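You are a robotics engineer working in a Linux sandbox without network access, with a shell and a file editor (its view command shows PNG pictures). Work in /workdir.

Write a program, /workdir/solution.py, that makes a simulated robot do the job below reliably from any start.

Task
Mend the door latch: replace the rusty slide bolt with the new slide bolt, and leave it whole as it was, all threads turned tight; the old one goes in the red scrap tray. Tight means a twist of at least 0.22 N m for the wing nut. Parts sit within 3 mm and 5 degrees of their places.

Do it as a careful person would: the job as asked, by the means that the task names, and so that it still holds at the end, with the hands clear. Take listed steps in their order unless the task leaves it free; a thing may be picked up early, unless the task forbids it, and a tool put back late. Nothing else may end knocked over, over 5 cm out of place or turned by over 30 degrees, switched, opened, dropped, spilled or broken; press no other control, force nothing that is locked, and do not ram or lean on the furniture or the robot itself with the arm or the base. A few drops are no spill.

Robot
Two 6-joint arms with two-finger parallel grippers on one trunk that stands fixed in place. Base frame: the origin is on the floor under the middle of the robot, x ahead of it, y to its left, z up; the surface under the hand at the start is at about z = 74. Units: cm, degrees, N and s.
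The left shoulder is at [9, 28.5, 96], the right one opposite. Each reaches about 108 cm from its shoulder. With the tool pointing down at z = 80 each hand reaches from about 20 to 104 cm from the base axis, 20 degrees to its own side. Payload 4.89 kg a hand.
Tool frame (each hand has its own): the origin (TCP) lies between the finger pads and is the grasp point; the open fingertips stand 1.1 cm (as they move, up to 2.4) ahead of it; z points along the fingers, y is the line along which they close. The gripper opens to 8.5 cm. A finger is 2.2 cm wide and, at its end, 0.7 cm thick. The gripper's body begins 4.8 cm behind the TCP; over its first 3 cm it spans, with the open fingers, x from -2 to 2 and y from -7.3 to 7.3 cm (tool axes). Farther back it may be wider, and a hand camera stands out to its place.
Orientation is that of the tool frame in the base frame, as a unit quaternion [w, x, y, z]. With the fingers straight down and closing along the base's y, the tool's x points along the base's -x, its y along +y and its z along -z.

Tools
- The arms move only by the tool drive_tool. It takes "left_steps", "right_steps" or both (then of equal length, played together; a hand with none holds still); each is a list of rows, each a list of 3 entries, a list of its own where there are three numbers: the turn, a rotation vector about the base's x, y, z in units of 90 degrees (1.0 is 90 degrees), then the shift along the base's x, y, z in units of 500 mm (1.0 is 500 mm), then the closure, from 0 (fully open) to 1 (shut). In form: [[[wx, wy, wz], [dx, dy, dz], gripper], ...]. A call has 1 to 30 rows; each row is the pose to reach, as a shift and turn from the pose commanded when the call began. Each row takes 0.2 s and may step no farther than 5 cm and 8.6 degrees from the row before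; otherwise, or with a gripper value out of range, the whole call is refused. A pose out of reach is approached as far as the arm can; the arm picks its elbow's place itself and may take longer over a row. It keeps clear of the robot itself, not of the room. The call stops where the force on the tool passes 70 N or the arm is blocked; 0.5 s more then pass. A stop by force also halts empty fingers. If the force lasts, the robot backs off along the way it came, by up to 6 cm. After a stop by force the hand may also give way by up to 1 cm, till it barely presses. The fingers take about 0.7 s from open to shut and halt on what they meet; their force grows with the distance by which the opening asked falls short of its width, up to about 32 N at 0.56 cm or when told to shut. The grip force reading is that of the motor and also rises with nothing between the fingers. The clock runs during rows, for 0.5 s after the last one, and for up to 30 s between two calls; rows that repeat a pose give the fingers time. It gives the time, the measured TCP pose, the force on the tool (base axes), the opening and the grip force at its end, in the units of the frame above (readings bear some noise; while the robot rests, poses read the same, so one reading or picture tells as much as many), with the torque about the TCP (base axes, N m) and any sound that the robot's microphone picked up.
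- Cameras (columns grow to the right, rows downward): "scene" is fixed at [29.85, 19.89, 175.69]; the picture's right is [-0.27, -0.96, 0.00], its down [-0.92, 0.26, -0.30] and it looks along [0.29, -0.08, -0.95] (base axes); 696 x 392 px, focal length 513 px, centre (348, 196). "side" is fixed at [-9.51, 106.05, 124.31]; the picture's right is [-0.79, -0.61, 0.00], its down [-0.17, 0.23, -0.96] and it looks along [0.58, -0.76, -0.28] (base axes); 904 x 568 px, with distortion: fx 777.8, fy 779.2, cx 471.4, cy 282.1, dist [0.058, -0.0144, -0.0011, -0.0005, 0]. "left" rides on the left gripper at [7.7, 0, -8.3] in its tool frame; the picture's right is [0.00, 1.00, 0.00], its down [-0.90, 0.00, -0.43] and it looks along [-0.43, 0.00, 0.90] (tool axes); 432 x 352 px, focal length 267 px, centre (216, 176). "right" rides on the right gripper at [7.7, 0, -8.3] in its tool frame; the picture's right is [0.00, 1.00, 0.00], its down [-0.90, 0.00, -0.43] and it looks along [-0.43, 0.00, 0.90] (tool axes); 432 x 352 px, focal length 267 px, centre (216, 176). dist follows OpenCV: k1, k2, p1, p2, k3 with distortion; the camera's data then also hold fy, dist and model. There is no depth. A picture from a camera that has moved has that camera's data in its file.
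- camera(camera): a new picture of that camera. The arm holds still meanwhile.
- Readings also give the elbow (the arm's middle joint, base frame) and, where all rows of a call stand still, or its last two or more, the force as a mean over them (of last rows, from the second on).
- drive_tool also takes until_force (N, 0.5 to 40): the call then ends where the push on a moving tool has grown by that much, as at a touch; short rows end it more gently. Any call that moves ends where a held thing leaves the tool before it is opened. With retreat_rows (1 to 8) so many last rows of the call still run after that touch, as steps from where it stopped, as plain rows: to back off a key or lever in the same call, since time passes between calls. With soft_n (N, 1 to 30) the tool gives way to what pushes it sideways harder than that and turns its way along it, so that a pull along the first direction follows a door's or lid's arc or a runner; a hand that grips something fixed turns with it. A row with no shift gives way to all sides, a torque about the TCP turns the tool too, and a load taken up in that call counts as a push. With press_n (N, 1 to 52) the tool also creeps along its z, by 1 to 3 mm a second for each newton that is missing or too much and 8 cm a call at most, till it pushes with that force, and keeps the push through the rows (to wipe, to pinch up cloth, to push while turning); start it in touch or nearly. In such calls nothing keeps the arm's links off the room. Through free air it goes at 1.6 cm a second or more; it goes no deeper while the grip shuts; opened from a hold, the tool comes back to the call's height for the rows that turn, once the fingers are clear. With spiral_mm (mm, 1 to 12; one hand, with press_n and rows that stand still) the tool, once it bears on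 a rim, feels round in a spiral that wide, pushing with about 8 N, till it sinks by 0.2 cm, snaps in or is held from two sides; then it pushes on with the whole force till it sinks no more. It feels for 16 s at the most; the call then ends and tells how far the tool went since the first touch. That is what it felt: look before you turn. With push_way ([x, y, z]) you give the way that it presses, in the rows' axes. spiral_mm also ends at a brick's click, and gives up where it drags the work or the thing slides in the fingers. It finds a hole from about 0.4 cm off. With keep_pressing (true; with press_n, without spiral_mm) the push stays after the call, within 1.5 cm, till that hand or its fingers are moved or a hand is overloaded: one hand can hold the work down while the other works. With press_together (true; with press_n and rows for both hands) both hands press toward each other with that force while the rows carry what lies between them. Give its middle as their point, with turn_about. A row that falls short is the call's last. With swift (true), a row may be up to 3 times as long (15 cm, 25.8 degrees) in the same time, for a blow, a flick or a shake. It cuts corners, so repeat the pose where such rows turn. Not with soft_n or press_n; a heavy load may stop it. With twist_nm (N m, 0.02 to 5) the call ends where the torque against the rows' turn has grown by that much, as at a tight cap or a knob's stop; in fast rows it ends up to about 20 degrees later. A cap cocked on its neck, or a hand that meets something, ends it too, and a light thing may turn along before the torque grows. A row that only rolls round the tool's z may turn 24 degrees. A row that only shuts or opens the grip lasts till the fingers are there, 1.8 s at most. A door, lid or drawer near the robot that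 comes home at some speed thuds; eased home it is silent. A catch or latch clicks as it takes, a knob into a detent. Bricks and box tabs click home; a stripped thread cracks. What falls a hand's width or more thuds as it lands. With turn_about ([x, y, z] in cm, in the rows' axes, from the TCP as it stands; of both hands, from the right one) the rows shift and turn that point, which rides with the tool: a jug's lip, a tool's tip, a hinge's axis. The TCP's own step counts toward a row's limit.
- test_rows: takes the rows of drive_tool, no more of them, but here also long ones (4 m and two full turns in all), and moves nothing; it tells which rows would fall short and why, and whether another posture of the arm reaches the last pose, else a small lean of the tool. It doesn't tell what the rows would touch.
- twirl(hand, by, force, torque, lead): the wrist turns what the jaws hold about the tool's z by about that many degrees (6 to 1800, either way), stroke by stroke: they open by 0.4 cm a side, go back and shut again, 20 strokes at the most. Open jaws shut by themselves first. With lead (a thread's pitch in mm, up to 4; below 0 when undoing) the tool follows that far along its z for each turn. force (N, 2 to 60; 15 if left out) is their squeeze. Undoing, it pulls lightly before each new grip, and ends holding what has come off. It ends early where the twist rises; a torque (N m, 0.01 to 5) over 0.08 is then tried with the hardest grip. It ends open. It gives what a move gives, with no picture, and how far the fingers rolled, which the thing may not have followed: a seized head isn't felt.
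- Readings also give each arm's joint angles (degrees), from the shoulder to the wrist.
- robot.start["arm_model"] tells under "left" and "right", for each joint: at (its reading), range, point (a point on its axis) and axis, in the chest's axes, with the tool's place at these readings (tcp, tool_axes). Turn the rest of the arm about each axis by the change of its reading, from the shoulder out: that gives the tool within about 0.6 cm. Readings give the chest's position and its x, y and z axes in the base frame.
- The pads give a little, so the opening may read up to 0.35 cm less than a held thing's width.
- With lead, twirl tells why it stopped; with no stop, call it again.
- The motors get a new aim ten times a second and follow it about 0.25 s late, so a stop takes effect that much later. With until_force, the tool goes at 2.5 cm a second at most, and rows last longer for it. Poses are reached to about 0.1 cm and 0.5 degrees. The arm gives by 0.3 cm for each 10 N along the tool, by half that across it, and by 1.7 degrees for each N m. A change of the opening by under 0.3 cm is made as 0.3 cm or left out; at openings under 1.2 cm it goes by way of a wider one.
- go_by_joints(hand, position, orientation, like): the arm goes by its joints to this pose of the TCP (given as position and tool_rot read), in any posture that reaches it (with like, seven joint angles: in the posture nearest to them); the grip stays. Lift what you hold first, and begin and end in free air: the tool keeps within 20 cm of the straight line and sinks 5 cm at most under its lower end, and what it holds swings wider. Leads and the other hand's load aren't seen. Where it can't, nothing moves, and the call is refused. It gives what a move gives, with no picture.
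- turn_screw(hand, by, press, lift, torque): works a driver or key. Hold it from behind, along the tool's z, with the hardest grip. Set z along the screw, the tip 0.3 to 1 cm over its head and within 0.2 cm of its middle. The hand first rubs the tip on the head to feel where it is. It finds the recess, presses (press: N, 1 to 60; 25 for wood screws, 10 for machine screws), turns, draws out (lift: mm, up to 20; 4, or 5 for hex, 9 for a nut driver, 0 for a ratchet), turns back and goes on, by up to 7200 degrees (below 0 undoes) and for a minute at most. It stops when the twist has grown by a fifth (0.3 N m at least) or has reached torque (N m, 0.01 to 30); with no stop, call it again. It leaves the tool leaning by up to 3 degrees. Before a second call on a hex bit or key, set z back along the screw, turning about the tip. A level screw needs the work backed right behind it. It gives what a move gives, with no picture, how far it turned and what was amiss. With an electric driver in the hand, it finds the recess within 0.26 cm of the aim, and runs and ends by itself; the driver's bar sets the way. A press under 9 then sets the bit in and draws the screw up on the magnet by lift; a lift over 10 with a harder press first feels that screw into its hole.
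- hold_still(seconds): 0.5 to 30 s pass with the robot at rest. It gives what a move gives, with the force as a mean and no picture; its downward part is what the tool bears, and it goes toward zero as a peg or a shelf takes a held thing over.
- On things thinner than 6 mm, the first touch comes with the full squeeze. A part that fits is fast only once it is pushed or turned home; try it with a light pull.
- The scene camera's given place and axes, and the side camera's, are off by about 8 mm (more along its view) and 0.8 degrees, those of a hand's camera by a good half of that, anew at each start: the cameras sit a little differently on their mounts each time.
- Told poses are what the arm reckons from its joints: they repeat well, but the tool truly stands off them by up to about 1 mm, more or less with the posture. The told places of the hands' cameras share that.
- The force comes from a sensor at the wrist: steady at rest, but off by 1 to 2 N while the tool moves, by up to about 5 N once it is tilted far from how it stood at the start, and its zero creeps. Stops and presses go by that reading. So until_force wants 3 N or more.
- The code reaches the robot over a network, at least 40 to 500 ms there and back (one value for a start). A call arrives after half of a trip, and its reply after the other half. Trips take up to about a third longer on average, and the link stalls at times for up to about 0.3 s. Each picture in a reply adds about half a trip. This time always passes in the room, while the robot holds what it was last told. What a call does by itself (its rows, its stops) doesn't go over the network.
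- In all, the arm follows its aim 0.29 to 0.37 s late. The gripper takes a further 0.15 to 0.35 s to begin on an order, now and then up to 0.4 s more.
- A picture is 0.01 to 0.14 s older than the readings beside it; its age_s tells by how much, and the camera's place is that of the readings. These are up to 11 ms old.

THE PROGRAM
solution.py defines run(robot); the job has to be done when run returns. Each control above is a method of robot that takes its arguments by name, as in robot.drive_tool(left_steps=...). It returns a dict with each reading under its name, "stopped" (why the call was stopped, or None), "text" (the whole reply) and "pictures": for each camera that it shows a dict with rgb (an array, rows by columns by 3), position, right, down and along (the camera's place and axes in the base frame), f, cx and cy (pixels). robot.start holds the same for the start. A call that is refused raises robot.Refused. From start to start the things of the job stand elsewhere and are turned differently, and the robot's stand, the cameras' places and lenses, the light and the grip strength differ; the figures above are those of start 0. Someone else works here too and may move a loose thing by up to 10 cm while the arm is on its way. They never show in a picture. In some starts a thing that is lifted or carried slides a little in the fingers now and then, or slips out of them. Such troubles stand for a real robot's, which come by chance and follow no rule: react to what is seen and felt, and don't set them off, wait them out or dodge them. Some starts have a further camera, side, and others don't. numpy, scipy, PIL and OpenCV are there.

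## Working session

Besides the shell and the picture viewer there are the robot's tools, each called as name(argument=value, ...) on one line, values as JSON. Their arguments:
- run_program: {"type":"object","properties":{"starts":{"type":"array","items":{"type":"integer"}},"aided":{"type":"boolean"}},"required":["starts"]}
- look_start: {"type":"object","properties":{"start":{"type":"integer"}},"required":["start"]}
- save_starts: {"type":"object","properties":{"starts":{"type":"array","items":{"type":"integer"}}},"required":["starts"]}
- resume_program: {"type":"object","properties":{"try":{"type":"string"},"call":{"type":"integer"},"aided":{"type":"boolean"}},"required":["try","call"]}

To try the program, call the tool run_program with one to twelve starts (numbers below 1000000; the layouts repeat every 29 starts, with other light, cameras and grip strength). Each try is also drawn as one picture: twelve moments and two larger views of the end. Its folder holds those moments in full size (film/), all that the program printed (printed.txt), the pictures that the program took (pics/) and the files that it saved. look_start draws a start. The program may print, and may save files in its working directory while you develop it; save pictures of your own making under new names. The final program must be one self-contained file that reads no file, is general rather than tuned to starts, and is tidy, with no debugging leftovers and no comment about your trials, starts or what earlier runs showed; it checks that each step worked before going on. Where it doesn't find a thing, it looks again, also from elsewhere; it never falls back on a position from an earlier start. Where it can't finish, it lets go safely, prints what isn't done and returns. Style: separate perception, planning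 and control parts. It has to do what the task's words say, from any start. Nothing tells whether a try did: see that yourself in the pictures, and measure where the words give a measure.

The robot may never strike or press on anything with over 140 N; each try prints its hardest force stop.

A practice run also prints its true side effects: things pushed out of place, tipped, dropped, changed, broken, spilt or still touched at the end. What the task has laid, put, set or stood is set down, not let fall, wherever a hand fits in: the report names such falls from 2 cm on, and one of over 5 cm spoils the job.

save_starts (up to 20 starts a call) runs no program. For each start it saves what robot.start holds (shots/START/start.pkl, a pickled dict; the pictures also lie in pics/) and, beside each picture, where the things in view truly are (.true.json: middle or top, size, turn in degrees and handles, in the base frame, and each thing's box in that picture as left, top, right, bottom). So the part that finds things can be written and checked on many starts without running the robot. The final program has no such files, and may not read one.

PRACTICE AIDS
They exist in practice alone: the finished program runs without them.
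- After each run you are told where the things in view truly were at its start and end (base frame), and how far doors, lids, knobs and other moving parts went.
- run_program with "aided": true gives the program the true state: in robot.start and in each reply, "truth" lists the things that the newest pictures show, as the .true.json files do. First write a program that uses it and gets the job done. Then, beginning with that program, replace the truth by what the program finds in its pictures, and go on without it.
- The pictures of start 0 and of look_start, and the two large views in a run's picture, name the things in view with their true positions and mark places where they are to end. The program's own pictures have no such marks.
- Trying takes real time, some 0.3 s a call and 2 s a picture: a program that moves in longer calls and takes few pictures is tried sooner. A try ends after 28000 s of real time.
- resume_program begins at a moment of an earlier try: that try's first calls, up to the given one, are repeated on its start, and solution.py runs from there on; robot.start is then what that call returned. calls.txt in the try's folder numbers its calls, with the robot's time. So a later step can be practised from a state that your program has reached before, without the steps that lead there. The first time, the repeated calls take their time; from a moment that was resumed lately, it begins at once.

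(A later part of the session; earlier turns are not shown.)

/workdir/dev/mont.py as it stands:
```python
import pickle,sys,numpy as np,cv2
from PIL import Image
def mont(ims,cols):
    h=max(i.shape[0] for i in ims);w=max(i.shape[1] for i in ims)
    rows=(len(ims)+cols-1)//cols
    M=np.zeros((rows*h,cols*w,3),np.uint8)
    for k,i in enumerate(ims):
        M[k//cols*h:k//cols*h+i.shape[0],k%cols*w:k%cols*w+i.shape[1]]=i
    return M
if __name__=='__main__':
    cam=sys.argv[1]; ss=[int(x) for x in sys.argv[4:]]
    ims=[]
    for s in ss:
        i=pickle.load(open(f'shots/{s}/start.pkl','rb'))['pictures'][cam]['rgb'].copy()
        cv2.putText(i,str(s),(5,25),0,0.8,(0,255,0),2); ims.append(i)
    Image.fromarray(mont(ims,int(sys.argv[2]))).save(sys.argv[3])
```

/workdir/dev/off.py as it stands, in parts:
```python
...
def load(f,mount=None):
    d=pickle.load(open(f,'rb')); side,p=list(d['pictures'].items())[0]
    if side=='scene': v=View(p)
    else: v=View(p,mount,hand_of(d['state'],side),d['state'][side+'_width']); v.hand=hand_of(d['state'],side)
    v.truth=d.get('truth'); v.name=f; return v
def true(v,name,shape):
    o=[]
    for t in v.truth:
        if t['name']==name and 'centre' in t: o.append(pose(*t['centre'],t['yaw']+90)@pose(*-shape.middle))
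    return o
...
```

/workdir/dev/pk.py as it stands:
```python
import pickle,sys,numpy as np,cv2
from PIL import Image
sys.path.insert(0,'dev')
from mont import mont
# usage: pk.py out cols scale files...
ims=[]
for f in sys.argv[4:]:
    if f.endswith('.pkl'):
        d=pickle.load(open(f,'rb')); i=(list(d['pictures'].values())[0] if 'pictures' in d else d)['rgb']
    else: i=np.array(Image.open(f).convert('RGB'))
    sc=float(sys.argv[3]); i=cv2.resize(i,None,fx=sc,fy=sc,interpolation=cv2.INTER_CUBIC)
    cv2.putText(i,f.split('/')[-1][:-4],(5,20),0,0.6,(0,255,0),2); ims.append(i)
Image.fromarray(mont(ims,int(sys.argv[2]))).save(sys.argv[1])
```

View /workdir/start0/pics/000_scene.png

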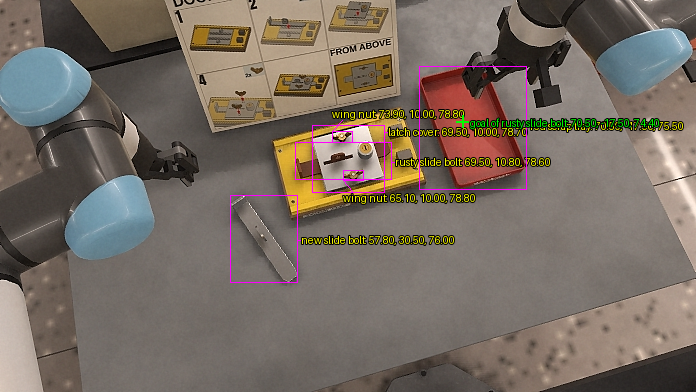

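```bash
cd /workdir; d=runs/010_start0; python dev/pk.py v/a.png 4 1.0 $d/08_high_l.pkl $d/09_cal_l.pkl $d/12_overnut_l.pkl $d/16_nutup_l.pkl $d/18_nutlaid_l.pkl $d/27_covergrip_l.pkl $d/30_coverlaid_l.pkl $d/32_nocover_r.pkl $d/34_oldup_r.pkl $d/42_newlow_l.pkl $d/47_newover_l.pkl $d/49_newin_l.pkl $d/52_coverover_l.pkl $d/56_nutfind_l.pkl $d/58_nutover_l.pkl $d/66_end_l.pkl; cat $d/printed.txt | cut -c1-220 | head -150
```

```text
high t 10.3 p [69.55  9.85 96.06] e [ 0.05 -0.15  0.06] rot [0. 0. 0.] F [0.4, 0.1, -0.6] M [-0.03, 0.06, -0.02] w 8.52 gf 0.1  
cal t 14.7 p [69.49 10.01 85.95] e [-0.01  0.01 -0.05] rot [89.84  0.08  0.08] F [0.2, -0.1, -0.5] M [-0.02, 0.02, 0.01] w 8.52 gf 0.0  
cal t 20.4 p [69.49 10.   86.  ] e [-0.01  0.    0.  ] rot [-90.     0.    -0.16] F [0.1, 0.0, -0.1] M [-0.03, 0.02, 0.0] w 8.52 gf 0.1  
cal t 24.0 p [69.49  9.98 85.99] e [-0.01 -0.02 -0.01] rot [ 0.23  0.   -0.11] F [0.3, 0.2, -0.3] M [-0.03, 0.04, -0.01] w 8.52 gf 0.1  
high t 33.3 p [69.5   9.99 96.11] e [ 0.   -0.01  0.11] rot [0. 0. 0.] F [0.5, 0.4, 0.4] M [-0.07, 0.08, -0.02] w 8.52 gf 0.1  
cal t 37.8 p [69.52 10.01 86.02] e [0.02 0.01 0.02] rot [90.16  0.08 -0.24] F [0.4, 0.2, 1.0] M [-0.03, 0.04, -0.02] w 8.52 gf 0.1  
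cal t 43.6 p [69.53  9.98 86.04] e [ 0.03 -0.02  0.04] rot [-90.16   0.     0.  ] F [0.3, -0.1, 0.6] M [0.0, 0.05, -0.02] w 8.52 gf 0.0  
cal t 47.1 p [69.53  9.98 86.05] e [ 0.03 -0.02  0.05] rot [-0.   -0.11  0.23] F [0.5, 0.0, 0.3] M [-0.02, 0.07, 0.0] w 8.52 gf 0.0  
spots [array([55.5, 10. ]), array([55.5,  1. ])] [41.5 10. ]
undo0 t 55.9 p [65.06 10.07 80.5 ] e [-0.04  0.07 -0.15] rot [90.    0.   -0.16] F [0.5, -0.3, -5.0] M [-0.01, 0.03, 0.01] w 1.68 gf 32.1  
[([65.1, 10.0, 78.8], 90.0, 0, [77.8, 79.9]), ([73.9, 10.0, 78.8], -90.0, 0, [77.7, 79.8])]
undo1 t 63.3 p [65.06 10.03 80.55] e [-0.04  0.03 -0.16] rot [89.84 -0.   -0.16] F [0.8, -0.3, -5.0] M [-0.01, 0.05, 0.02] w 1.68 gf 32.0  
undo2 t 70.3 p [65.07 10.04 80.58] e [-0.03  0.04 -0.2 ] rot [89.84 -0.08 -0.08] F [0.3, -0.1, -5.2] M [-0.01, 0.03, 0.01] w 1.68 gf 31.5  
undo3 t 76.9 p [65.08 10.02 80.67] e [-0.02  0.02 -0.17] rot [90.   -0.16  0.  ] F [0.8, -0.2, -5.1] M [-0.02, 0.05, 0.01] w 1.68 gf 31.2  
undo4 t 84.0 p [65.08 10.04 80.71] e [-0.02  0.04 -0.19] rot [90.  0.  0.] F [0.4, -0.4, -5.2] M [0.02, -0.01, -0.02] w 1.68 gf 31.8  
undo5 t 91.0 p [65.08 10.04 80.76] e [-0.02  0.04 -0.2 ] rot [90.    0.   -0.16] F [-0.1, -0.6, -5.0] M [0.04, -0.1, 0.01] w 1.68 gf 31.9  
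undo6 t 98.0 p [65.07 10.02 80.84] e [-0.03  0.02 -0.19] rot [89.84 -0.08 -0.08] F [0.8, -0.7, -5.3] M [0.07, 0.06, 0.0] w 1.68 gf 31.5  
[([65.1, 10.0, 79.2], 90.0, 0, [78.1, 80.3]), ([73.9, 10.0, 78.8], -90.0, 0, [77.7, 79.8])]
undo7 t 105.4 p [65.08 10.04 80.87] e [-0.02  0.04 -0.22] rot [90.08 -0.16 -0.  ] F [0.0, -0.3, -5.5] M [0.01, -0.02, -0.01] w 1.68 gf 31.6  
undo8 t 112.4 p [65.06 10.03 80.98] e [-0.04  0.03 -0.17] rot [89.92  0.    0.16] F [0.7, -0.3, -5.1] M [0.02, 0.04, -0.02] w 1.68 gf 31.8  
undo9 t 119.7 p [65.06 10.03 81.  ] e [-0.04  0.03 -0.21] rot [90.   -0.16  0.  ] F [0.6, -0.4, -5.4] M [0.03, 0.04, -0.02] w 1.68 gf 32.0  
undo10 t 126.5 p [65.05 10.02 81.09] e [-0.05  0.02 -0.19] rot [90.16 -0.16 -0.  ] F [0.8, -0.2, -5.1] M [0.02, 0.04, -0.01] w 1.68 gf 32.1  
undo11 t 133.7 p [65.06 10.03 81.17] e [-0.04  0.03 -0.17] rot [90.08  0.08 -0.08] F [0.9, -0.3, -4.7] M [0.01, 0.03, -0.02] w 1.68 gf 31.6  
undo12 t 140.6 p [65.09  9.98 81.35] e [-0.01 -0.02 -0.05] rot [89.84 -0.24  0.08] F [0.4, 0.3, 0.2] M [-0.07, 0.04, -0.02] w 1.68 gf 32.0  
[([65.1, 10.0, 79.7], 91.0, 0, [78.6, 80.8]), ([73.9, 10.0, 78.8], -90.0, 0, [77.7, 79.8])] [([69.5, 10.8, 78.6], -90.0, 0, [76.6, 80.6])]
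[([55.5, 9.9, 76.9], 91.0, 0, [75.8, 77.9]), ([73.9, 10.0, 78.8], -90.0, 0, [77.7, 79.8])]
nutdown t 149.0 p [55.52  9.94 76.72] e [0. 0. 0.] rot [89.84 -0.24  0.08] F [0.1, 0.3, 0.6] M [-0.04, 0.02, 0.01] w 1.68 gf 31.7 stopped in row 7 (left hand): the force on the tool changed by as much 
[([55.6, 9.9, 75.1], 91.0, 0, [74.0, 76.2]), ([73.9, 10.0, 78.8], -90.0, 0, [77.7, 79.8])]
undo0 t 163.8 p [73.88  9.98 80.48] e [-0.02 -0.02 -0.17] rot [90.4  -0.08  0.08] F [1.1, -2.4, -1.5] M [-0.12, 0.07, -0.01] w 1.68 gf 32.0  
[([55.6, 9.9, 75.1], 91.0, 0, [74.0, 76.2]), ([73.9, 10.0, 78.8], 90.0, 0, [77.8, 79.9])]
undo1 t 171.2 p [73.88  9.95 80.48] e [-0.02 -0.05 -0.23] rot [90.49  0.08 -0.08] F [0.5, -3.5, -3.8] M [0.02, -0.03, -0.05] w 1.68 gf 31.5  
undo2 t 178.2 p [73.86  9.98 80.53] e [-0.04 -0.02 -0.25] rot [90.32  0.08 -0.08] F [1.2, -3.3, -3.7] M [-0.02, 0.05, -0.04] w 1.68 gf 31.7  
undo3 t 185.1 p [73.85  9.98 80.63] e [-0.05 -0.02 -0.21] rot [90.32 -0.08 -0.08] F [0.9, -2.9, -3.9] M [-0.09, -0.01, -0.03] w 1.68 gf 31.7  
undo4 t 192.1 p [73.84  9.95 80.73] e [-0.06 -0.05 -0.17] rot [90.16  0.   -0.16] F [0.6, -3.0, -1.7] M [-0.06, 0.01, -0.04] w 1.68 gf 32.0  
undo5 t 199.1 p [73.85  9.96 80.76] e [-0.05 -0.04 -0.2 ] rot [90.4   0.16  0.  ] F [0.8, -2.8, -4.0] M [-0.08, 0.0, -0.04] w 1.68 gf 32.5  
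undo6 t 206.0 p [73.89  9.95 80.83] e [-0.01 -0.05 -0.2 ] rot [90.41  0.24  0.08] F [0.6, -2.8, -1.2] M [-0.02, 0.03, -0.04] w 1.68 gf 31.6  
[([55.6, 9.9, 75.1], 91.0, 0, [74.0, 76.2]), ([73.9, 10.0, 79.2], 93.0, 0, [78.1, 80.3])]
undo7 t 213.1 p [73.89  9.97 80.83] e [-0.01 -0.03 -0.26] rot [90.49  0.16  0.  ] F [0.6, -3.4, -3.9] M [-0.07, -0.02, -0.03] w 1.68 gf 32.0  
undo8 t 220.2 p [73.87  9.95 80.94] e [-0.03 -0.05 -0.21] rot [90.4   0.08 -0.08] F [1.0, -3.1, -3.4] M [-0.06, 0.04, -0.03] w 1.68 gf 32.2  
undo9 t 227.2 p [73.86  9.95 80.98] e [-0.04 -0.05 -0.23] rot [90.4   0.08 -0.08] F [0.1, -3.1, -3.9] M [-0.07, -0.06, -0.04] w 1.68 gf 31.7  
undo10 t 234.4 p [73.86  9.96 81.05] e [-0.04 -0.04 -0.23] rot [90.49  0.   -0.16] F [0.6, -2.7, -3.9] M [-0.09, -0.06, -0.03] w 1.68 gf 31.6  
undo11 t 241.6 p [73.85  9.94 81.12] e [-0.05 -0.06 -0.22] rot [90.4   0.08 -0.24] F [0.2, -2.9, -1.5] M [-0.02, -0.01, -0.02] w 1.68 gf 31.9  
undo12 t 248.5 p [73.87 10.   81.32] e [-0.03  0.   -0.08] rot [90.16 -0.    0.16] F [0.3, 0.0, 0.1] M [-0.02, 0.04, 0.01] w 1.68 gf 31.7  
[([55.6, 9.9, 75.1], 91.0, 0, [74.0, 76.2]), ([73.9, 10.0, 79.7], 95.0, 0, [78.6, 80.8])] [([69.5, 10.8, 78.6], -90.0, 0, [76.6, 80.6])]
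[([55.6, 9.9, 75.1], 91.0, 0, [74.0, 76.2]), ([55.5, 1.1, 76.8], 95.0, 0, [75.7, 77.9])]
nutdown t 257.4 p [55.49  1.03 76.71] e [0. 0. 0.] rot [90.16 -0.08  0.08] F [0.5, 0.0, 0.9] M [-0.04, 0.05, -0.01] w 1.68 gf 32.0 stopped in row 7 (left hand): the force on the tool changed by as much 
[([55.6, 9.9, 75.1], 91.0, 0, [74.0, 76.2]), ([55.5, 1.0, 75.1], 95.0, 0, [74.0, 76.2])]
covergrip t 269.5 p [69.45  6.31 80.28] e [-0.05  0.01 -0.02] rot [-0.11  0.23 -0.  ] F [0.7, -1.7, 1.0] M [0.24, 0.07, -0.05] w 3.2 gf 31.8  
coverup t 273.0 p [69.51  6.27 84.76] e [ 0.01 -0.03 -0.04] rot [-0.    0.23 -0.11] F [0.7, 0.0, -4.1] M [-0.13, 0.08, 0.0] w 3.2 gf 32.0  
[([69.6, 10.1, 83.2], -90.0, 0, [81.9, 84.6])] [([69.5, 10.8, 78.6], -90.0, 0, [76.6, 80.6])]
[([41.6, 10.1, 83.2], -90.0, 0, [81.8, 84.6])]
coverdown t 280.8 p [41.43  6.32 76.9 ] e [0. 0. 0.] rot [0.   0.23 0.  ] F [0.7, 0.2, -3.2] M [-0.15, 0.09, -0.03] w 3.2 gf 32.1 stopped in row 6 (left hand): the force on the tool changed by as much 
[([41.5, 10.3, 75.3], -90.0, 0, [74.0, 76.7])]
[([69.5, 10.8, 78.6], -90.0, 0, [76.6, 80.6])]
oldgrip t 300.7 p [69.54 12.   81.02] e [0.04 0.   0.02] rot [-90.    -0.16  -0.16] F [-0.6, -0.5, 0.4] M [0.06, -0.01, -0.06] w 0.41 gf 29.3  
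oldup t 303.6 p [69.5  12.   84.96] e [ 0.    0.   -0.04] rot [-90.    -0.16  -0.16] F [0.1, -0.2, -4.6] M [0.01, 0.01, -0.03] w 0.41 gf 29.2  
[([69.5, 10.7, 82.6], -90.0, 0, [80.6, 84.6])]
[([70.6, -17.5, 82.6], 0.0, 0, [80.6, 84.6])]
olddown t 310.8 p [ 69.32 -17.53  78.81] e [0. 0. 0.] rot [-0.11 -0.11 -0.11] F [-0.1, 0.0, -3.7] M [-0.02, -0.08, 0.0] w 0.41 gf 28.4 stopped in row 6 (right hand): the force on the tool changed by as muc 
[([70.6, -17.5, 76.4], 0.0, 0, [74.4, 78.4])]
{'name': 'new slide bolt', 'centre': [57.8, 30.5, 76.0], 'size': [19.5, 3.2, 4.0], 'yaw': -159.0, 'tilt': 0, 'foot_top_z': [74.0, 78.0]} {'name': 'new slide bolt', 'centre': [57.8, 30.5, 76.0], 'size': [19.5, 3.2, 4.0], 
newgrip t 344.8 p [58.89 30.97 78.36] e [-0.03  0.04 -0.04] rot [20.73  0.13 -0.09] F [1.0, -0.5, 0.8] M [0.12, -0.15, -0.02] w 0.41 gf 29.0  
newup t 347.6 p [58.93 30.96 84.99] e [ 0.01  0.03 -0.01] rot [20.87  0.15 -0.2 ] F [0.5, -0.4, -3.9] M [0.05, 0.05, -0.01] w 0.41 gf 29.2  
[([57.8, 30.5, 82.6], -159.0, 0, [80.6, 84.7])]
[([69.5, 10.7, 82.6], -90.0, 0, [80.6, 84.7])]
[([69.5, 10.7, 80.2], -90.0, 0, [78.1, 82.2])]
newdown t 354.4 p [69.53 11.99 81.74] e [0. 0. 0.] rot [89.59  0.16 -0.16] F [0.2, -0.1, -2.0] M [-0.03, 0.02, 0.0] w 0.41 gf 28.9 stopped in row 7 (left hand): the force on the tool changed by as much 
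[([69.6, 10.8, 79.4], -90.0, 0, [77.4, 81.5])]
[([69.3, 10.8, 79.0], -91.0, 16, [76.6, 81.3])]
{'name': 'latch cover', 'centre': [41.5, 10.3, 75.3], 'size': [12.0, 12.0, 2.7], 'yaw': -90.0, 'tilt': 0, 'foot_top_z': [74.0, 76.7]}
covergrip t 369.0 p [41.49  6.6  76.89] e [-0.01 -0.   -0.01] rot [0.   0.34 0.23] F [1.1, -0.2, 0.6] M [-0.19, 0.13, -0.04] w 3.2 gf 31.8  
[([69.5, 10.1, 83.3], -90.0, 0, [81.9, 84.7])]
covermid t 377.4 p [69.51  6.34 83.79] e [0. 0. 0.] rot [0.   0.34 0.11] F [0.9, 0.2, -3.0] M [-0.13, 0.13, 0.01] w 3.2 gf 31.8 stopped in row 6 (left hand): the force on the tool changed by as much 
[([69.5, 10.1, 82.3], -90.0, 0, [80.9, 83.7])]
coverdown t 378.9 p [69.54  6.35 83.82] e [0. 0. 0.] rot [0.   0.34 0.  ] F [0.7, -0.4, -3.4] M [-0.07, 0.07, 0.01] w 3.2 gf 31.8 stopped in row 2 (left hand): the force on the tool changed by as much 
[([69.5, 10.1, 82.3], -90.0, 0, [80.9, 83.7])]
[([70.7, 8.3, 80.7], -91.0, 23, [76.3, 85.1])] [([69.5, 10.8, 78.6], -90.0, 0, [76.6, 80.6])]
{'name': 'wing nut', 'centre': [55.6, 9.9, 75.1], 'size': [4.2, 1.7, 2.2], 'yaw': 91.0, 'tilt': 0, 'foot_top_z': [74.0, 76.2]}
nutgrip t 391.7 p [55.56  9.9  76.72] e [-0.04  0.    0.02] rot [91.3   0.32  0.17] F [0.7, -0.2, 0.5] M [0.0, 0.07, 0.01] w 1.68 gf 32.2  
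[([65.1, 10.0, 81.1], 90.0, 1, [80.0, 82.2]), ([55.5, 1.0, 75.1], 95.0, 0, [74.0, 76.2])]
nuttouch t 397.9 p [65.05  9.93 82.52] e [0. 0. 0.] rot [90.32  0.41 -0.08] F [0.5, -0.6, 2.0] M [-0.06, 0.09, 0.02] w 1.68 gf 31.9 stopped in row 4 (left hand): the force on the tool changed by as much 
[([65.1, 10.0, 80.9], 90.0, 1, [79.8, 82.0]), ([55.5, 1.0, 75.1], 95.0, 0, [74.0, 76.2])]
start t 401.7 p [65.02  9.93 82.76] e [-0.03  0.    0.04] rot [-90.16   0.08  -0.24] F [0.3, -1.6, 1.9] M [0.03, 0.13, 0.01] w 1.68 gf 31.7  
do0 t 408.1 p [65.05  9.98 82.38] e [ 0.    0.05 -0.08] rot [-90.     0.32  -0.16] F [0.7, 0.3, 0.8] M [-0.05, 0.08, 0.01] w 0.0 gf 23.3  
do1 t 414.8 p [65.05  9.95 82.36] e [ 0.    0.02 -0.03] rot [-90.16   0.08  -0.24] F [0.8, -0.3, 0.9] M [0.01, 0.1, 0.0] w 0.0 gf 24.4  
do2 t 421.4 p [65.08  9.98 82.32] e [ 0.03  0.05 -0.01] rot [-90.16   0.32  -0.  ] F [0.5, 0.2, 0.6] M [-0.05, 0.06, -0.01] w 0.0 gf 26.2  
do3 t 428.3 p [65.07  9.94 82.27] e [0.02 0.01 0.  ] rot [-90.     0.16   0.  ] F [0.5, 0.3, 0.7] M [-0.06, 0.07, 0.01] w 0.0 gf 17.5  
do4 t 434.9 p [65.07  9.95 82.17] e [ 0.02  0.02 -0.04] rot [-90.16   0.32  -0.16] F [0.4, -0.3, 0.2] M [0.01, 0.04, 0.01] w 0.0 gf 26.0  
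do5 t 441.5 p [65.04  9.98 82.09] e [-0.01  0.05 -0.05] rot [-90.16   0.41  -0.08] F [0.3, 0.1, 0.7] M [-0.04, 0.03, 0.02] w 0.0 gf 22.9  
do6 t 448.5 p [65.06  9.96 82.05] e [ 0.01  0.03 -0.03] rot [-89.84   0.41  -0.08] F [0.0, 0.0, 0.8] M [-0.03, 0.0, 0.01] w 0.0 gf 24.8  
do7 t 455.1 p [65.05  9.97 82.02] e [0.   0.04 0.  ] rot [-90.     0.24  -0.08] F [0.1, 0.2, 1.2] M [-0.05, 0.02, -0.01] w 0.0 gf 25.5  
do8 t 460.9 p [65.05  9.92 82.  ] e [ 0.   -0.01  0.  ] rot [38.54  0.07  0.15] F [0.9, 0.6, 0.5] M [-0.13, 0.11, 0.01] w 0.0 gf 26.1 stopped in row 15 (left hand): the held thing left the tool; the comma 
tight t 462.8 p [65.05  9.92 81.99] e [ 0.   -0.01 -0.01] rot [34.44  0.08  0.14] F [1.0, -0.2, 0.8] M [-0.01, 0.13, 0.0] w 0.0 gf 25.2  
tight t 464.6 p [65.06  9.94 81.94] e [ 0.01  0.01 -0.06] rot [30.85  0.08  0.14] F [0.4, -0.2, 1.0] M [0.01, 0.05, 0.01] w 0.0 gf 25.9  
tight t 466.4 p [65.05  9.94 81.94] e [ 0.    0.01 -0.06] rot [26.6   0.11  0.03] F [0.7, 0.5, 0.5] M [-0.09, 0.08, 0.0] w 0.0 gf 25.7  
tight t 468.3 p [65.05  9.94 81.94] e [ 0.    0.01 -0.06] rot [22.37  0.09  0.13] F [0.8, 0.4, 0.6] M [-0.09, 0.09, 0.02] w 0.0 gf 25.1  
tight t 470.1 p [65.05  9.94 81.94] e [ 0.    0.01 -0.06] rot [18.64  0.09  0.13] F [0.9, -0.2, 0.4] M [0.01, 0.1, 0.01] w 0.0 gf 25.6  
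tight t 471.9 p [65.05  9.94 81.94] e [ 0.    0.01 -0.06] rot [14.59  0.1   0.13] F [0.5, -0.2, 0.2] M [0.0, 0.06, 0.01] w 0.0 gf 26.0  
tight t 473.8 p [65.05  9.93 81.94] e [ 0.    0.   -0.06] rot [10.56  0.22  0.14] F [0.2, 0.3, 0.3] M [-0.07, 0.03, 0.01] w 0.0 gf 25.6  
tight t 475.6 p [65.05  9.93 81.94] e [ 0.    0.   -0.06] rot [6.65 0.22 0.13] F [0.5, 0.0, 0.8] M [-0.02, 0.06, 0.01] w 0.0 gf 25.1  
tight t 477.4 p [65.05  9.93 81.94] e [ 0.    0.   -0.06] rot [2.64 0.23 0.12] F [0.5, 0.6, 0.5] M [-0.12, 0.04, 0.01] w 0.0 gf 25.8  
tight t 479.2 p [65.05  9.93 81.94] e [ 0.    0.   -0.06] rot [-1.6   0.23 -0.  ] F [0.5, -0.3, 0.9] M [0.0, 0.06, 0.01] w 0.0 gf 25.6  
tight t 481.1 p [65.04  9.93 81.93] e [-0.01  0.   -0.07] rot [-5.27  0.23 -0.01] F [0.5, 0.4, 0.5] M [-0.09, 0.05, 0.01] w 0.0 gf 26.1  
tight t 482.9 p [65.04  9.93 81.93] e [-0.01  0.   -0.07] rot [-9.29  0.23 -0.02] F [0.5, 0.2, 0.4] M [-0.07, 0.06, 0.02] w 0.0 gf 26.2  
tight t 484.7 p [65.04  9.92 81.93] e [-0.01 -0.01 -0.07] rot [-13.55   0.11  -0.01] F [0.8, 0.0, 0.6] M [-0.05, 0.1, 0.02] w 0.0 gf 26.2  
tight t 486.6 p [65.04  9.92 81.93] e [-0.01 -0.01 -0.07] rot [-17.49   0.23  -0.03] F [0.6, 0.5, 0.7] M [-0.11, 0.05, 0.01] w 0.0 gf 25.5  
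still t 487.8 p [65.04  9.92 81.93] e [-0.01 -0.01 -0.07] rot [-17.49   0.23  -0.03] F [0.8, 0.8, 0.8] M [-0.15, 0.09, 0.01] w 0.0 gf 25.8  
still t 489.0 p [65.04  9.92 81.93] e [-0.01 -0.01 -0.07] rot [-17.49   0.23  -0.03] F [0.7, 0.4, 0.7] M [-0.09, 0.07, 0.01] w 0.0 gf 25.5  
[([62.2, 9.9, 77.6], -97.0, 90, [76.2, 79.1]), ([55.5, 1.0, 75.1], 95.0, 0, [74.0, 76.2])] [([69.4, 11.6, 78.6], -90.0, 0, [76.6, 80.6])]
{'name': 'wing nut', 'centre': [55.5, 1.0, 75.1], 'size': [4.2, 1.7, 2.2], 'yaw': 95.0, 'tilt': 0, 'foot_top_z': [74.0, 76.2]}
nutgrip t 500.1 p [55.45  0.99 76.69] e [-0.05 -0.01 -0.01] rot [94.78 -0.08  0.08] F [0.2, 0.5, 0.3] M [-0.1, 0.0, 0.02] w 1.68 gf 31.9  
[([62.2, 9.9, 77.6], -97.0, 90, [76.2, 79.1]), ([73.9, 10.0, 81.0], 90.0, 1, [79.9, 82.1])]
nuttouch t 507.0 p [73.87  9.97 82.28] e [0. 0. 0.] rot [90.08  0.24  0.08] F [0.9, 0.2, 1.6] M [-0.07, 0.12, 0.03] w 1.68 gf 31.7 stopped in row 4 (left hand): the force on the tool changed by as much 
[([62.2, 9.9, 77.6], -97.0, 90, [76.2, 79.1]), ([73.9, 10.0, 80.7], 90.0, 1, [79.6, 81.8])]
start t 510.8 p [73.87 10.   82.47] e [ 0.    0.03 -0.01] rot [-90.     0.08  -0.24] F [0.8, 0.6, 0.3] M [-0.13, 0.11, 0.01] w 1.68 gf 31.6  
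do0 t 517.8 p [73.88  9.99 82.31] e [0.01 0.02 0.09] rot [-90.32   0.4   -0.08] F [-0.2, -0.5, 3.4] M [0.06, 0.13, 0.06] w 0.36 gf 27.6  
do1 t 524.3 p [73.9   9.98 82.4 ] e [0.03 0.01 0.25] rot [-90.08   0.16  -0.  ] F [-1.3, 0.3, 5.2] M [-0.01, 0.09, 0.04] w 1.36 gf 30.9  
do2 t 530.8 p [73.84  9.99 82.09] e [-0.03  0.02 -0.  ] rot [-90.16   0.08  -0.24] F [1.3, 0.4, 0.8] M [-0.09, 0.17, 0.04] w 0.0 gf 26.1  
do3 t 537.6 p [73.92  9.93 82.05] e [ 0.05 -0.04  0.02] rot [-90.32  -0.08  -0.08] F [0.5, 0.5, 0.5] M [-0.11, 0.05, 0.02] w 0.0 gf 25.4  
do4 t 544.4 p [73.9   9.96 82.01] e [ 0.03 -0.01  0.04] rot [-90.16  -0.    -0.16] F [0.5, 0.2, 0.2] M [-0.05, 0.06, 0.04] w 0.0 gf 25.5  
do5 t 550.1 p [73.88  9.95 81.95] e [ 0.01 -0.02  0.  ] rot [38.43  0.11  0.04] F [0.1, -0.1, 1.9] M [-0.03, 0.09, 0.01] w 0.0 gf 26.0 stopped in row 15 (left hand): the held thing left the tool; the comma 
tight t 551.9 p [73.89  9.94 81.96] e [ 0.02 -0.03  0.01] rot [34.44  0.11  0.03] F [0.6, 0.5, 0.4] M [-0.1, 0.07, 0.02] w 0.0 gf 25.3  
tight t 553.7 p [73.88  9.94 81.96] e [ 0.01 -0.03  0.01] rot [30.27  0.11  0.03] F [0.8, 0.3, 0.5] M [-0.08, 0.11, 0.02] w 0.0 gf 25.8  
tight t 555.5 p [73.88  9.93 81.96] e [ 0.01 -0.04  0.01] rot [26.24  0.11  0.03] F [1.1, 0.2, 0.4] M [-0.06, 0.13, 0.01] w 0.0 gf 25.3  
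tight t 557.4 p [73.87  9.93 81.95] e [ 0.   -0.04  0.  ] rot [22.6   0.11  0.02] F [0.9, 0.3, 0.6] M [-0.06, 0.1, 0.01] w 0.0 gf 26.3  
tight t 559.2 p [73.87  9.92 81.95] e [ 0.   -0.05  0.  ] rot [18.64  0.11  0.02] F [1.0, 0.8, 0.9] M [-0.14, 0.13, 0.02] w 0.0 gf 25.5  
tight t 561.0 p [73.87  9.92 81.95] e [ 0.   -0.05  0.  ] rot [14.36  0.11  0.01] F [0.5, 0.3, 0.8] M [-0.06, 0.05, 0.01] w 0.0 gf 26.4  
tight t 562.9 p [73.87  9.92 81.95] e [ 0.   -0.05  0.  ] rot [10.44  0.11  0.01] F [0.9, -0.1, 0.7] M [-0.02, 0.11, 0.0] w 0.0 gf 25.5  
tight t 564.7 p [73.86  9.91 81.95] e [-0.01 -0.06  0.  ] rot [6.31 0.11 0.01] F [0.5, 0.3, 0.3] M [-0.06, 0.06, 0.02] w 0.0 gf 26.2  
tight t 566.5 p [73.86  9.91 81.94] e [-0.01 -0.06 -0.01] rot [2.29 0.11 0.  ] F [0.7, 0.2, 0.7] M [-0.06, 0.09, 0.02] w 0.0 gf 26.2  
tight t 568.4 p [73.86  9.9  81.94] e [-0.01 -0.07 -0.01] rot [-1.6   0.23 -0.12] F [0.7, 0.4, 0.6] M [-0.09, 0.1, -0.01] w 0.0 gf 26.2  
tight t 570.2 p [73.87  9.98 81.93] e [ 0.    0.01 -0.02] rot [-5.62  0.22 -0.13] F [1.0, 0.4, 0.4] M [-0.09, 0.12, 0.01] w 0.0 gf 26.4  
tight t 572.0 p [73.87  9.97 81.92] e [ 0.    0.   -0.03] rot [-9.76  0.22 -0.13] F [1.1, 0.2, 0.7] M [-0.07, 0.13, 0.0] w 0.0 gf 25.5  
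tight t 573.9 p [73.86  9.97 81.92] e [-0.01  0.   -0.03] rot [-13.44   0.21  -0.14] F [0.9, 0.1, 0.6] M [-0.04, 0.12, 0.03] w 0.0 gf 25.9  
tight t 575.7 p [73.86  9.97 81.92] e [-0.01  0.   -0.03] rot [-17.49   0.23  -0.03] F [1.1, 0.1, 0.6] M [-0.05, 0.13, 0.0] w 0.0 gf 25.9  
still t 576.9 p [73.86  9.97 81.92] e [-0.01  0.   -0.03] rot [-17.49   0.23  -0.03] F [0.9, 0.2, 0.6] M [-0.06, 0.1, 0.0] w 0.0 gf 26.1  
still t 578.1 p [73.86  9.97 81.92] e [-0.01  0.   -0.03] rot [-17.49   0.23  -0.03] F [0.9, 0.1, 0.5] M [-0.05, 0.1, 0.0] w 0.0 gf 26.0  
[([62.2, 9.9, 77.6], -97.0, 90, [76.2, 79.1]), ([73.1, 5.8, 79.1], -7.0, 75, [77.4, 80.9])] [([69.4, 11.4, 78.6], -90.0, 0, [76.6, 80.6])]
real 1020.862457036972
```

View /workdir/v/a.png

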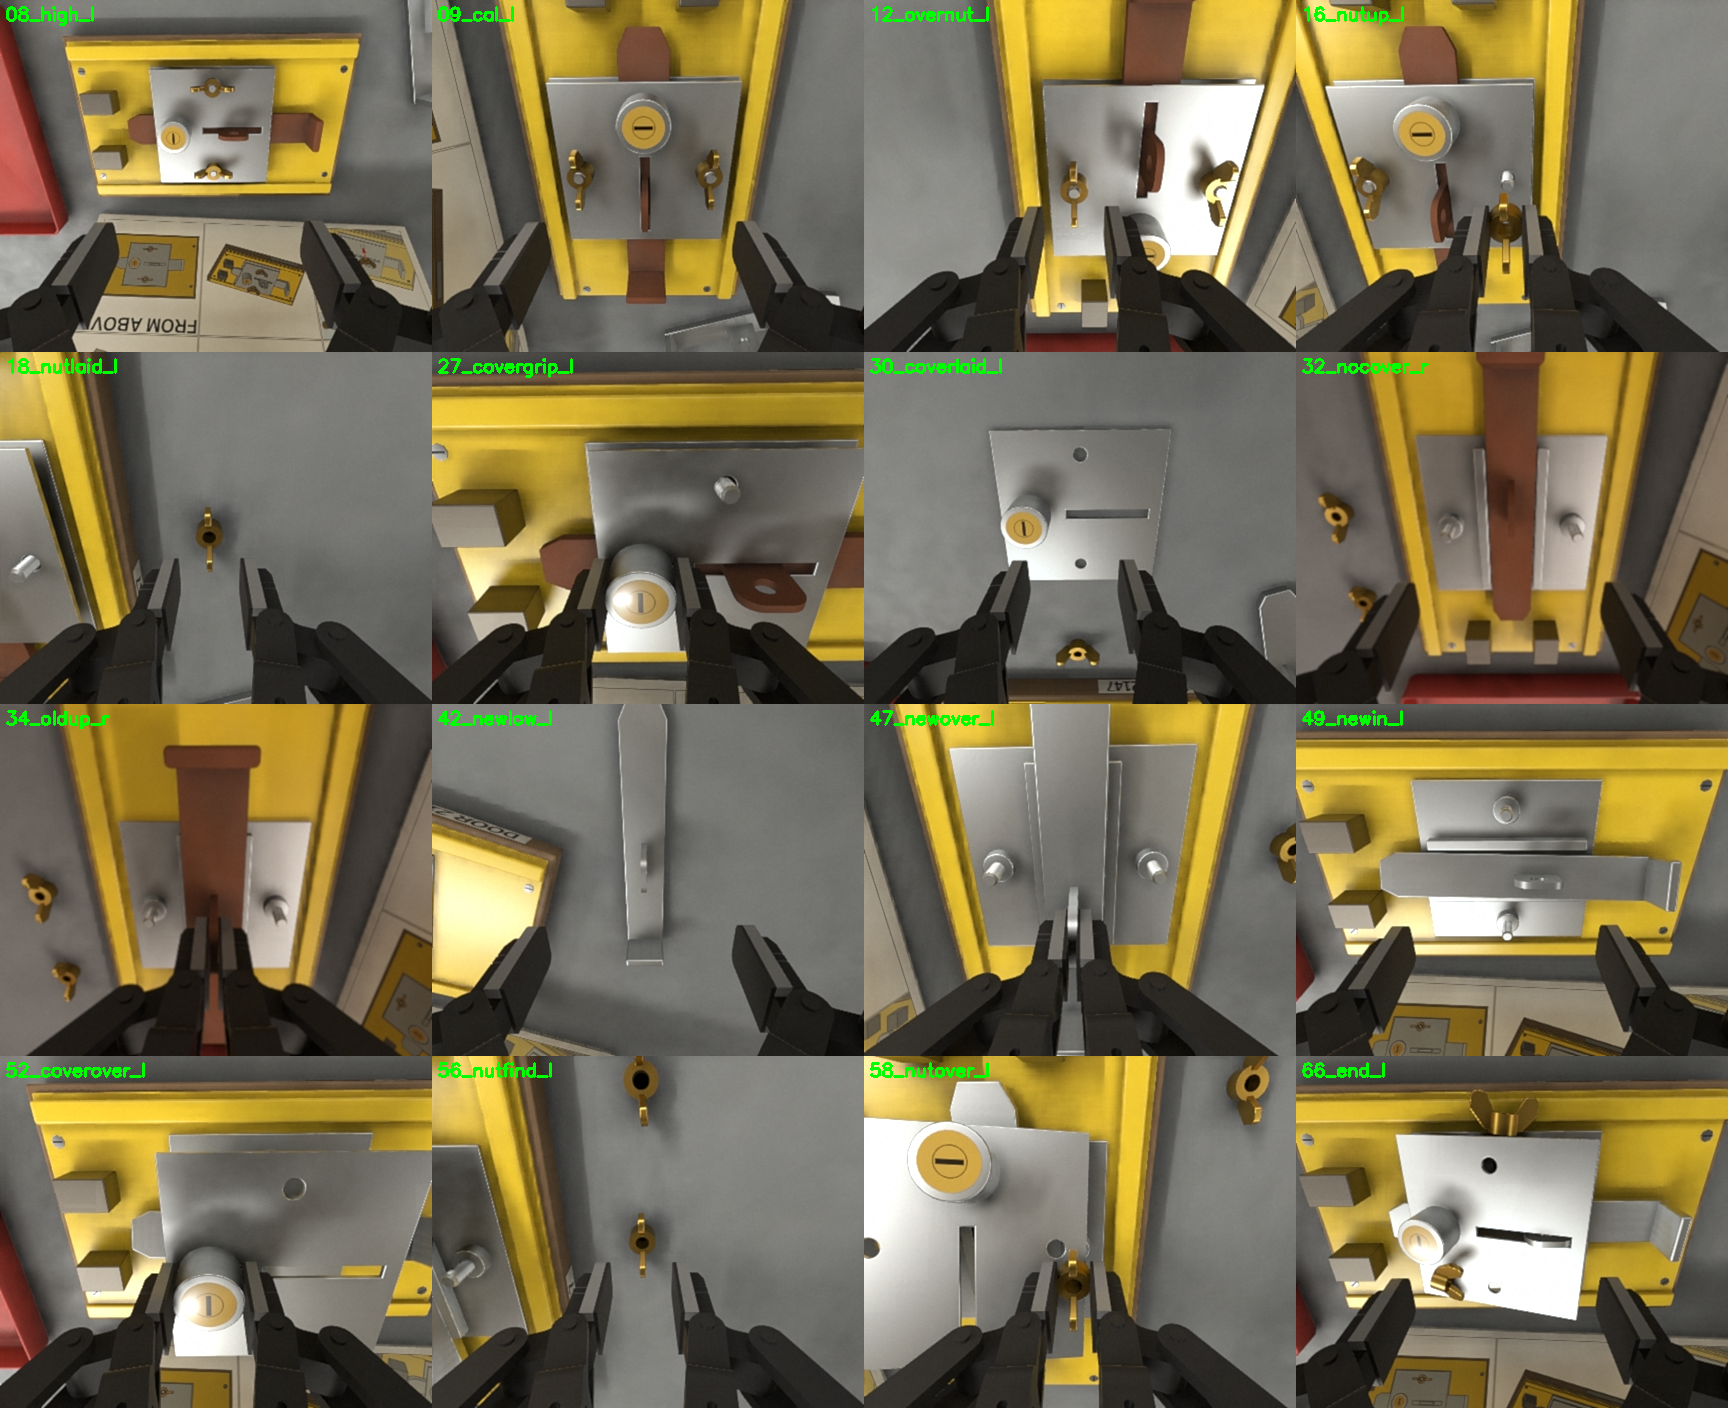

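```bash
cd /workdir; cat runs/011*/printed.txt | cut -c1-700 | head -40; python - <<'E'
import json
for s in range(29):
    t={x['name']:x for x in json.load(open(f'shots/{s}/pics/000_scene.true.json'))['things'] if 'centre' in x}
    c=t.get('latch cover',{}).get('centre'); b=t.get('new slide bolt')
    print(s,c,b and [round(b['centre'][i]-c[i],1) for i in (0,1)] if c else b,b and b['yaw'])
E
```

```text
{'stopped': None, 'text': 'every row is in reach', 'every row is in reach': '', 'pictures': {}}
{'stopped': None, 'text': 'left hand would fall short: row 2 (row 2: joint 3 at its end (1 is at the shoulder); short by 11.2 cm and 0.0 degrees; no clear posture reaches the last pose from here)', 'left hand would fall short': 'row 2 (row 2: joint 3 at its end (1 is at the shoulder); short by 11.2 cm and 0.0 degrees; no clear posture reaches the last pose from here)', 'pictures': {}}
{'stopped': None, 'text': 'every row is in reach', 'every row is in reach': '', 'pictures': {}}
at t 4.0 p [50.02  9.93 84.96] e [ 0.02 -0.07 -0.04] rot [0.   0.   0.23] F [1.1, 0.2, 0.4] M [-0.05, 0.15, -0.02] w 8.52 gf 0.1  
still t 5.2 p [50.04  9.98 85.  ] e [ 0.04 -0.02  0.  ] rot [0. 0. 0.] F [1.2, 0.4, 0.6] M [-0.06, 0.18, -0.03] w 8.52 gf 0.1  
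still t 6.5 p [50.04  9.98 85.  ] e [ 0.04 -0.02  0.  ] rot [0. 0. 0.] F [1.1, 0.3, 0.5] M [-0.05, 0.16, -0.03] w 8.52 gf 0.1  
still t 7.7 p [50.04  9.98 85.  ] e [ 0.04 -0.02  0.  ] rot [0. 0. 0.] F [1.0, 0.3, 0.5] M [-0.05, 0.15, -0.02] w 8.52 gf 0.2  
null t 8.7 p [50.04  9.98 85.  ] e [ 0.04 -0.02  0.  ] rot [0. 0. 0.] F [1.1, 0.4, 0.3] M [-0.07, 0.16, -0.03] w 8.52 gf 0.1  
null t 9.7 p [50.04  9.98 85.  ] e [ 0.04 -0.02  0.  ] rot [0. 0. 0.] F [1.0, 0.4, 0.5] M [-0.06, 0.15, -0.02] w 8.52 gf 0.1  
null t 10.7 p [50.04  9.98 85.  ] e [ 0.04 -0.02  0.  ] rot [0. 0. 0.] F [0.9, 0.3, 0.5] M [-0.06, 0.13, -0.02] w 8.52 gf 0.1  
x.02 t 11.8 p [50.04  9.98 85.  ] e [ 0.02 -0.02  0.  ] rot [0. 0. 0.] F [1.1, 0.2, 0.5] M [-0.05, 0.17, -0.03] w 8.52 gf 0.1  
x.02 t 12.8 p [50.04  9.98 85.  ] e [-0.   -0.02  0.  ] rot [0. 0. 0.] F [1.2, 0.3, 0.3] M [-0.05, 0.18, -0.02] w 8.52 gf 0.0  
x.02 t 13.9 p [50.04  9.98 85.  ] e [-0.02 -0.02  0.  ] rot [0. 0. 0.] F [1.3, 0.2, 0.6] M [-0.05, 0.19, -0.03] w 8.52 gf 0.1  
x.02 t 14.9 p [50.04  9.98 85.  ] e [-0.04 -0.02  0.  ] rot [0. 0. 0.] F [1.0, 0.5, 0.7] M [-0.09, 0.14, -0.03] w 8.52 gf 0.0  
x.02 t 15.9 p [50.04  9.98 85.  ] e [-0.06 -0.02  0.  ] rot [0. 0. 0.] F [1.0, 0.4, 0.5] M [-0.06, 0.15, -0.03] w 8.52 gf 0.0  
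y.05 t 17.0 p [50.11  9.96 84.99] e [ 0.01  0.01 -0.01] rot [0. 0. 0.] F [0.7, 0.4, 0.4] M [-0.06, 0.1, -0.01] w 8.52 gf 0.0  
y.05 t 18.0 p [50.09  9.86 84.98] e [-0.01 -0.04 -0.02] rot [0. 0. 0.] F [0.7, 0.3, 0.3] M [-0.05, 0.12, -0.03] w 8.52 gf 0.1  
y.05 t 19.0 p [50.09  9.86 84.98] e [-0.01  0.01 -0.02] rot [0. 0. 0.] F [0.5, 0.5, 0.4] M [-0.07, 0.08, -0.03] w 8.52 gf 0.1  
y.05 t 20.1 p [50.08  9.75 85.  ] e [-0.02 -0.05  0.  ] rot [0. 0. 0.] F [0.8, 0.2, 0.3] M [-0.03, 0.11, -0.03] w 8.52 gf 0.1  
yaw t 21.1 p [50.08  9.76 84.99] e [-0.02 -0.04 -0.01] rot [0. 0. 0.] F [0.5, 0.3, 0.4] M [-0.05, 0.07, -0.03] w 8.52 gf 0.1  
yaw t 22.1 p [50.08  9.76 84.99] e [-0.02 -0.04 -0.01] rot [0.46 0.   0.  ] F [0.7, 0.8, 0.4] M [-0.13, 0.1, -0.02] w 8.52 gf 0.1  
yaw t 23.1 p [50.08  9.76 84.99] e [-0.02 -0.04 -0.01] rot [0.46 0.   0.  ] F [0.8, 0.7, 0.2] M [-0.11, 0.12, -0.02] w 8.52 gf 0.0  
yaw t 24.2 p [50.08  9.75 84.99] e [-0.02 -0.05 -0.01] rot [0.46 0.   0.  ] F [0.8, 0.5, 0.5] M [-0.09, 0.12, -0.03] w 8.52 gf 0.1  
z1 t 25.2 p [50.08  9.74 84.05] e [-0.02 -0.06  0.05] rot [0.46 0.   0.  ] F [0.4, 0.1, 1.0] M [-0.02, 0.07, 0.0] w 8.52 gf 0.2  
z1 t 26.2 p [50.09  9.75 83.01] e [-0.01 -0.05  0.01] rot [0.46 0.   0.  ] F [0.1, -0.1, 0.7] M [0.01, 0.01, -0.02] w 8.52 gf 0.0  
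z1 t 27.3 p [50.1   9.82 82.01] e [-0.    0.02  0.01] rot [0.46 0.   0.  ] F [0.5, -0.2, 1.2] M [0.03, 0.07, -0.01] w 8.52 gf 0.2  
z1 t 28.3 p [50.1   9.8  81.04] e [-0.    0.    0.04] rot [0.46 0.11 0.  ] F [0.7, 0.3, 0.6] M [-0.05, 0.09, 0.0] w 8.52 gf 0.0  
z1 t 29.3 p [50.12  9.81 80.01] e [0.02 0.01 0.01] rot [0.46 0.11 0.  ] F [0.1, 0.1, 0.4] M [-0.03, 0.01, -0.01] w 8.52 gf 0.1  
touch t 35.4 p [50.09  9.81 76.37] e [0. 0. 0.] rot [0.69 0.   0.  ] F [0.3, -0.7, 1.0] M [0.05, 0.02, 0.0] w 0.0 gf 25.4 stopped in row 15 (left hand): the force on the tool changed by as muc 
stopped in row 15 (left hand): the force on the tool changed by as much as was asked; the commanded pose now lies on the row's line, as far along as the tool got
clock: 35.4
left_position: [50.09, 9.81, 76.37]
left_tool_rot: [0.0, -0.006, 1.0, 0.0]
left_ft_force: [0.3, -0.7, 1.0]
left_moment: [0.05, 0.02, 0.0]
left_width: 0.0
left_grasp_force: 25.4
left_joint angles: [21.9, 29.5, 0.0, 116.3, 145.8, 90.0, 22.7]
left_elbow: [25.2, 33.5, 133.01]
right_position: [63.67, -13.9, 105.39]
0 [69.5, 10.0, 78.7] [-11.7, 20.5] -159.0
1 [74.5, -5.0, 78.7] [-1.4, 30.3] -78.0
2 [69.5, 10.0, 78.7] [-26.5, 13.5] 92.0
3 [74.5, -5.0, 78.7] [-10.8, 39.1] -178.0
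4 [69.5, -5.0, 78.7] [-21.1, 14.7] 111.0
5 [74.5, -10.0, 78.7] [-17.4, 3.1] -45.0
6 [69.5, 0.0, 78.7] [3.1, 35.3] 133.0
7 [69.5, 5.0, 78.7] [-8.7, 18.2] -167.0
8 [69.5, 5.0, 78.7] [1.3, 29.4] -8.0
9 [74.5, -5.0, 78.7] [-12.7, 26.7] -106.0
10 [69.5, -5.0, 78.7] [3.4, 22.5] -8.0
11 [79.5, 10.0, 78.7] [-11.9, 21.0] 39.0
12 [64.5, 0.0, 78.7] [-16.8, 21.7] -151.0
13 [69.5, -5.0, 78.7] [-7.3, 31.6] 144.0
14 [64.5, -5.0, 78.7] [2.3, 39.0] -119.0
15 [74.5, -10.0, 78.7] [-27.8, 19.2] -40.0
16 [79.5, 0.0, 78.7] [-9.8, 28.2] 94.0
17 [69.5, -5.0, 78.7] [-16.9, 38.3] -110.0
18 [64.5, 5.0, 78.7] [-3.8, 30.3] -175.0
19 [74.5, 5.0, 78.7] [16.2, 30.3] -41.0
20 [64.5, 5.0, 78.7] [-11.1, 23.0] 31.0
21 [64.5, 10.0, 78.7] [-27.5, 15.8] -24.0
22 [64.5, -5.0, 78.7] [8.7, 29.5] 176.0
23 [69.5, 0.0, 78.7] [-15.5, 26.0] 80.0
24 [74.5, 0.0, 78.7] [-18.6, 21.3] 38.0
25 [74.5, 0.0, 78.7] [-4.9, 39.6] 30.0
26 [69.5, 10.0, 78.7] [-6.6, 27.9] -137.0
27 [69.5, -5.0, 78.7] [-14.9, 21.6] -159.0
28 [64.5, -5.0, 78.7] [-16.1, 17.9] -138.0
```

```bash
cd /workdir; python dev/pk.py v/a.png 3 0.9 shots/{19,22,10,6,8,14}/pics/000_scene.png; ls shots/19/pics shots/22/pics; python dev/pk.py v/b.png 2 0.9 $(ls shots/{19,22,10,6,8,14,0}/pics/000_side.png 2>/dev/null | head -4)
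```

```text
shots/19/pics:
000_left.json
000_left.png
000_left.true.json
000_right.json
000_right.png
000_right.true.json
000_scene.json
000_scene.png
000_scene.true.json
000_side.json
000_side.png
000_side.true.json

shots/22/pics:
000_left.json
000_left.png
000_left.true.json
000_right.json
000_right.png
000_right.true.json
000_scene.json
000_scene.png
000_scene.true.json
000_side.json
000_side.png
000_side.true.json
```

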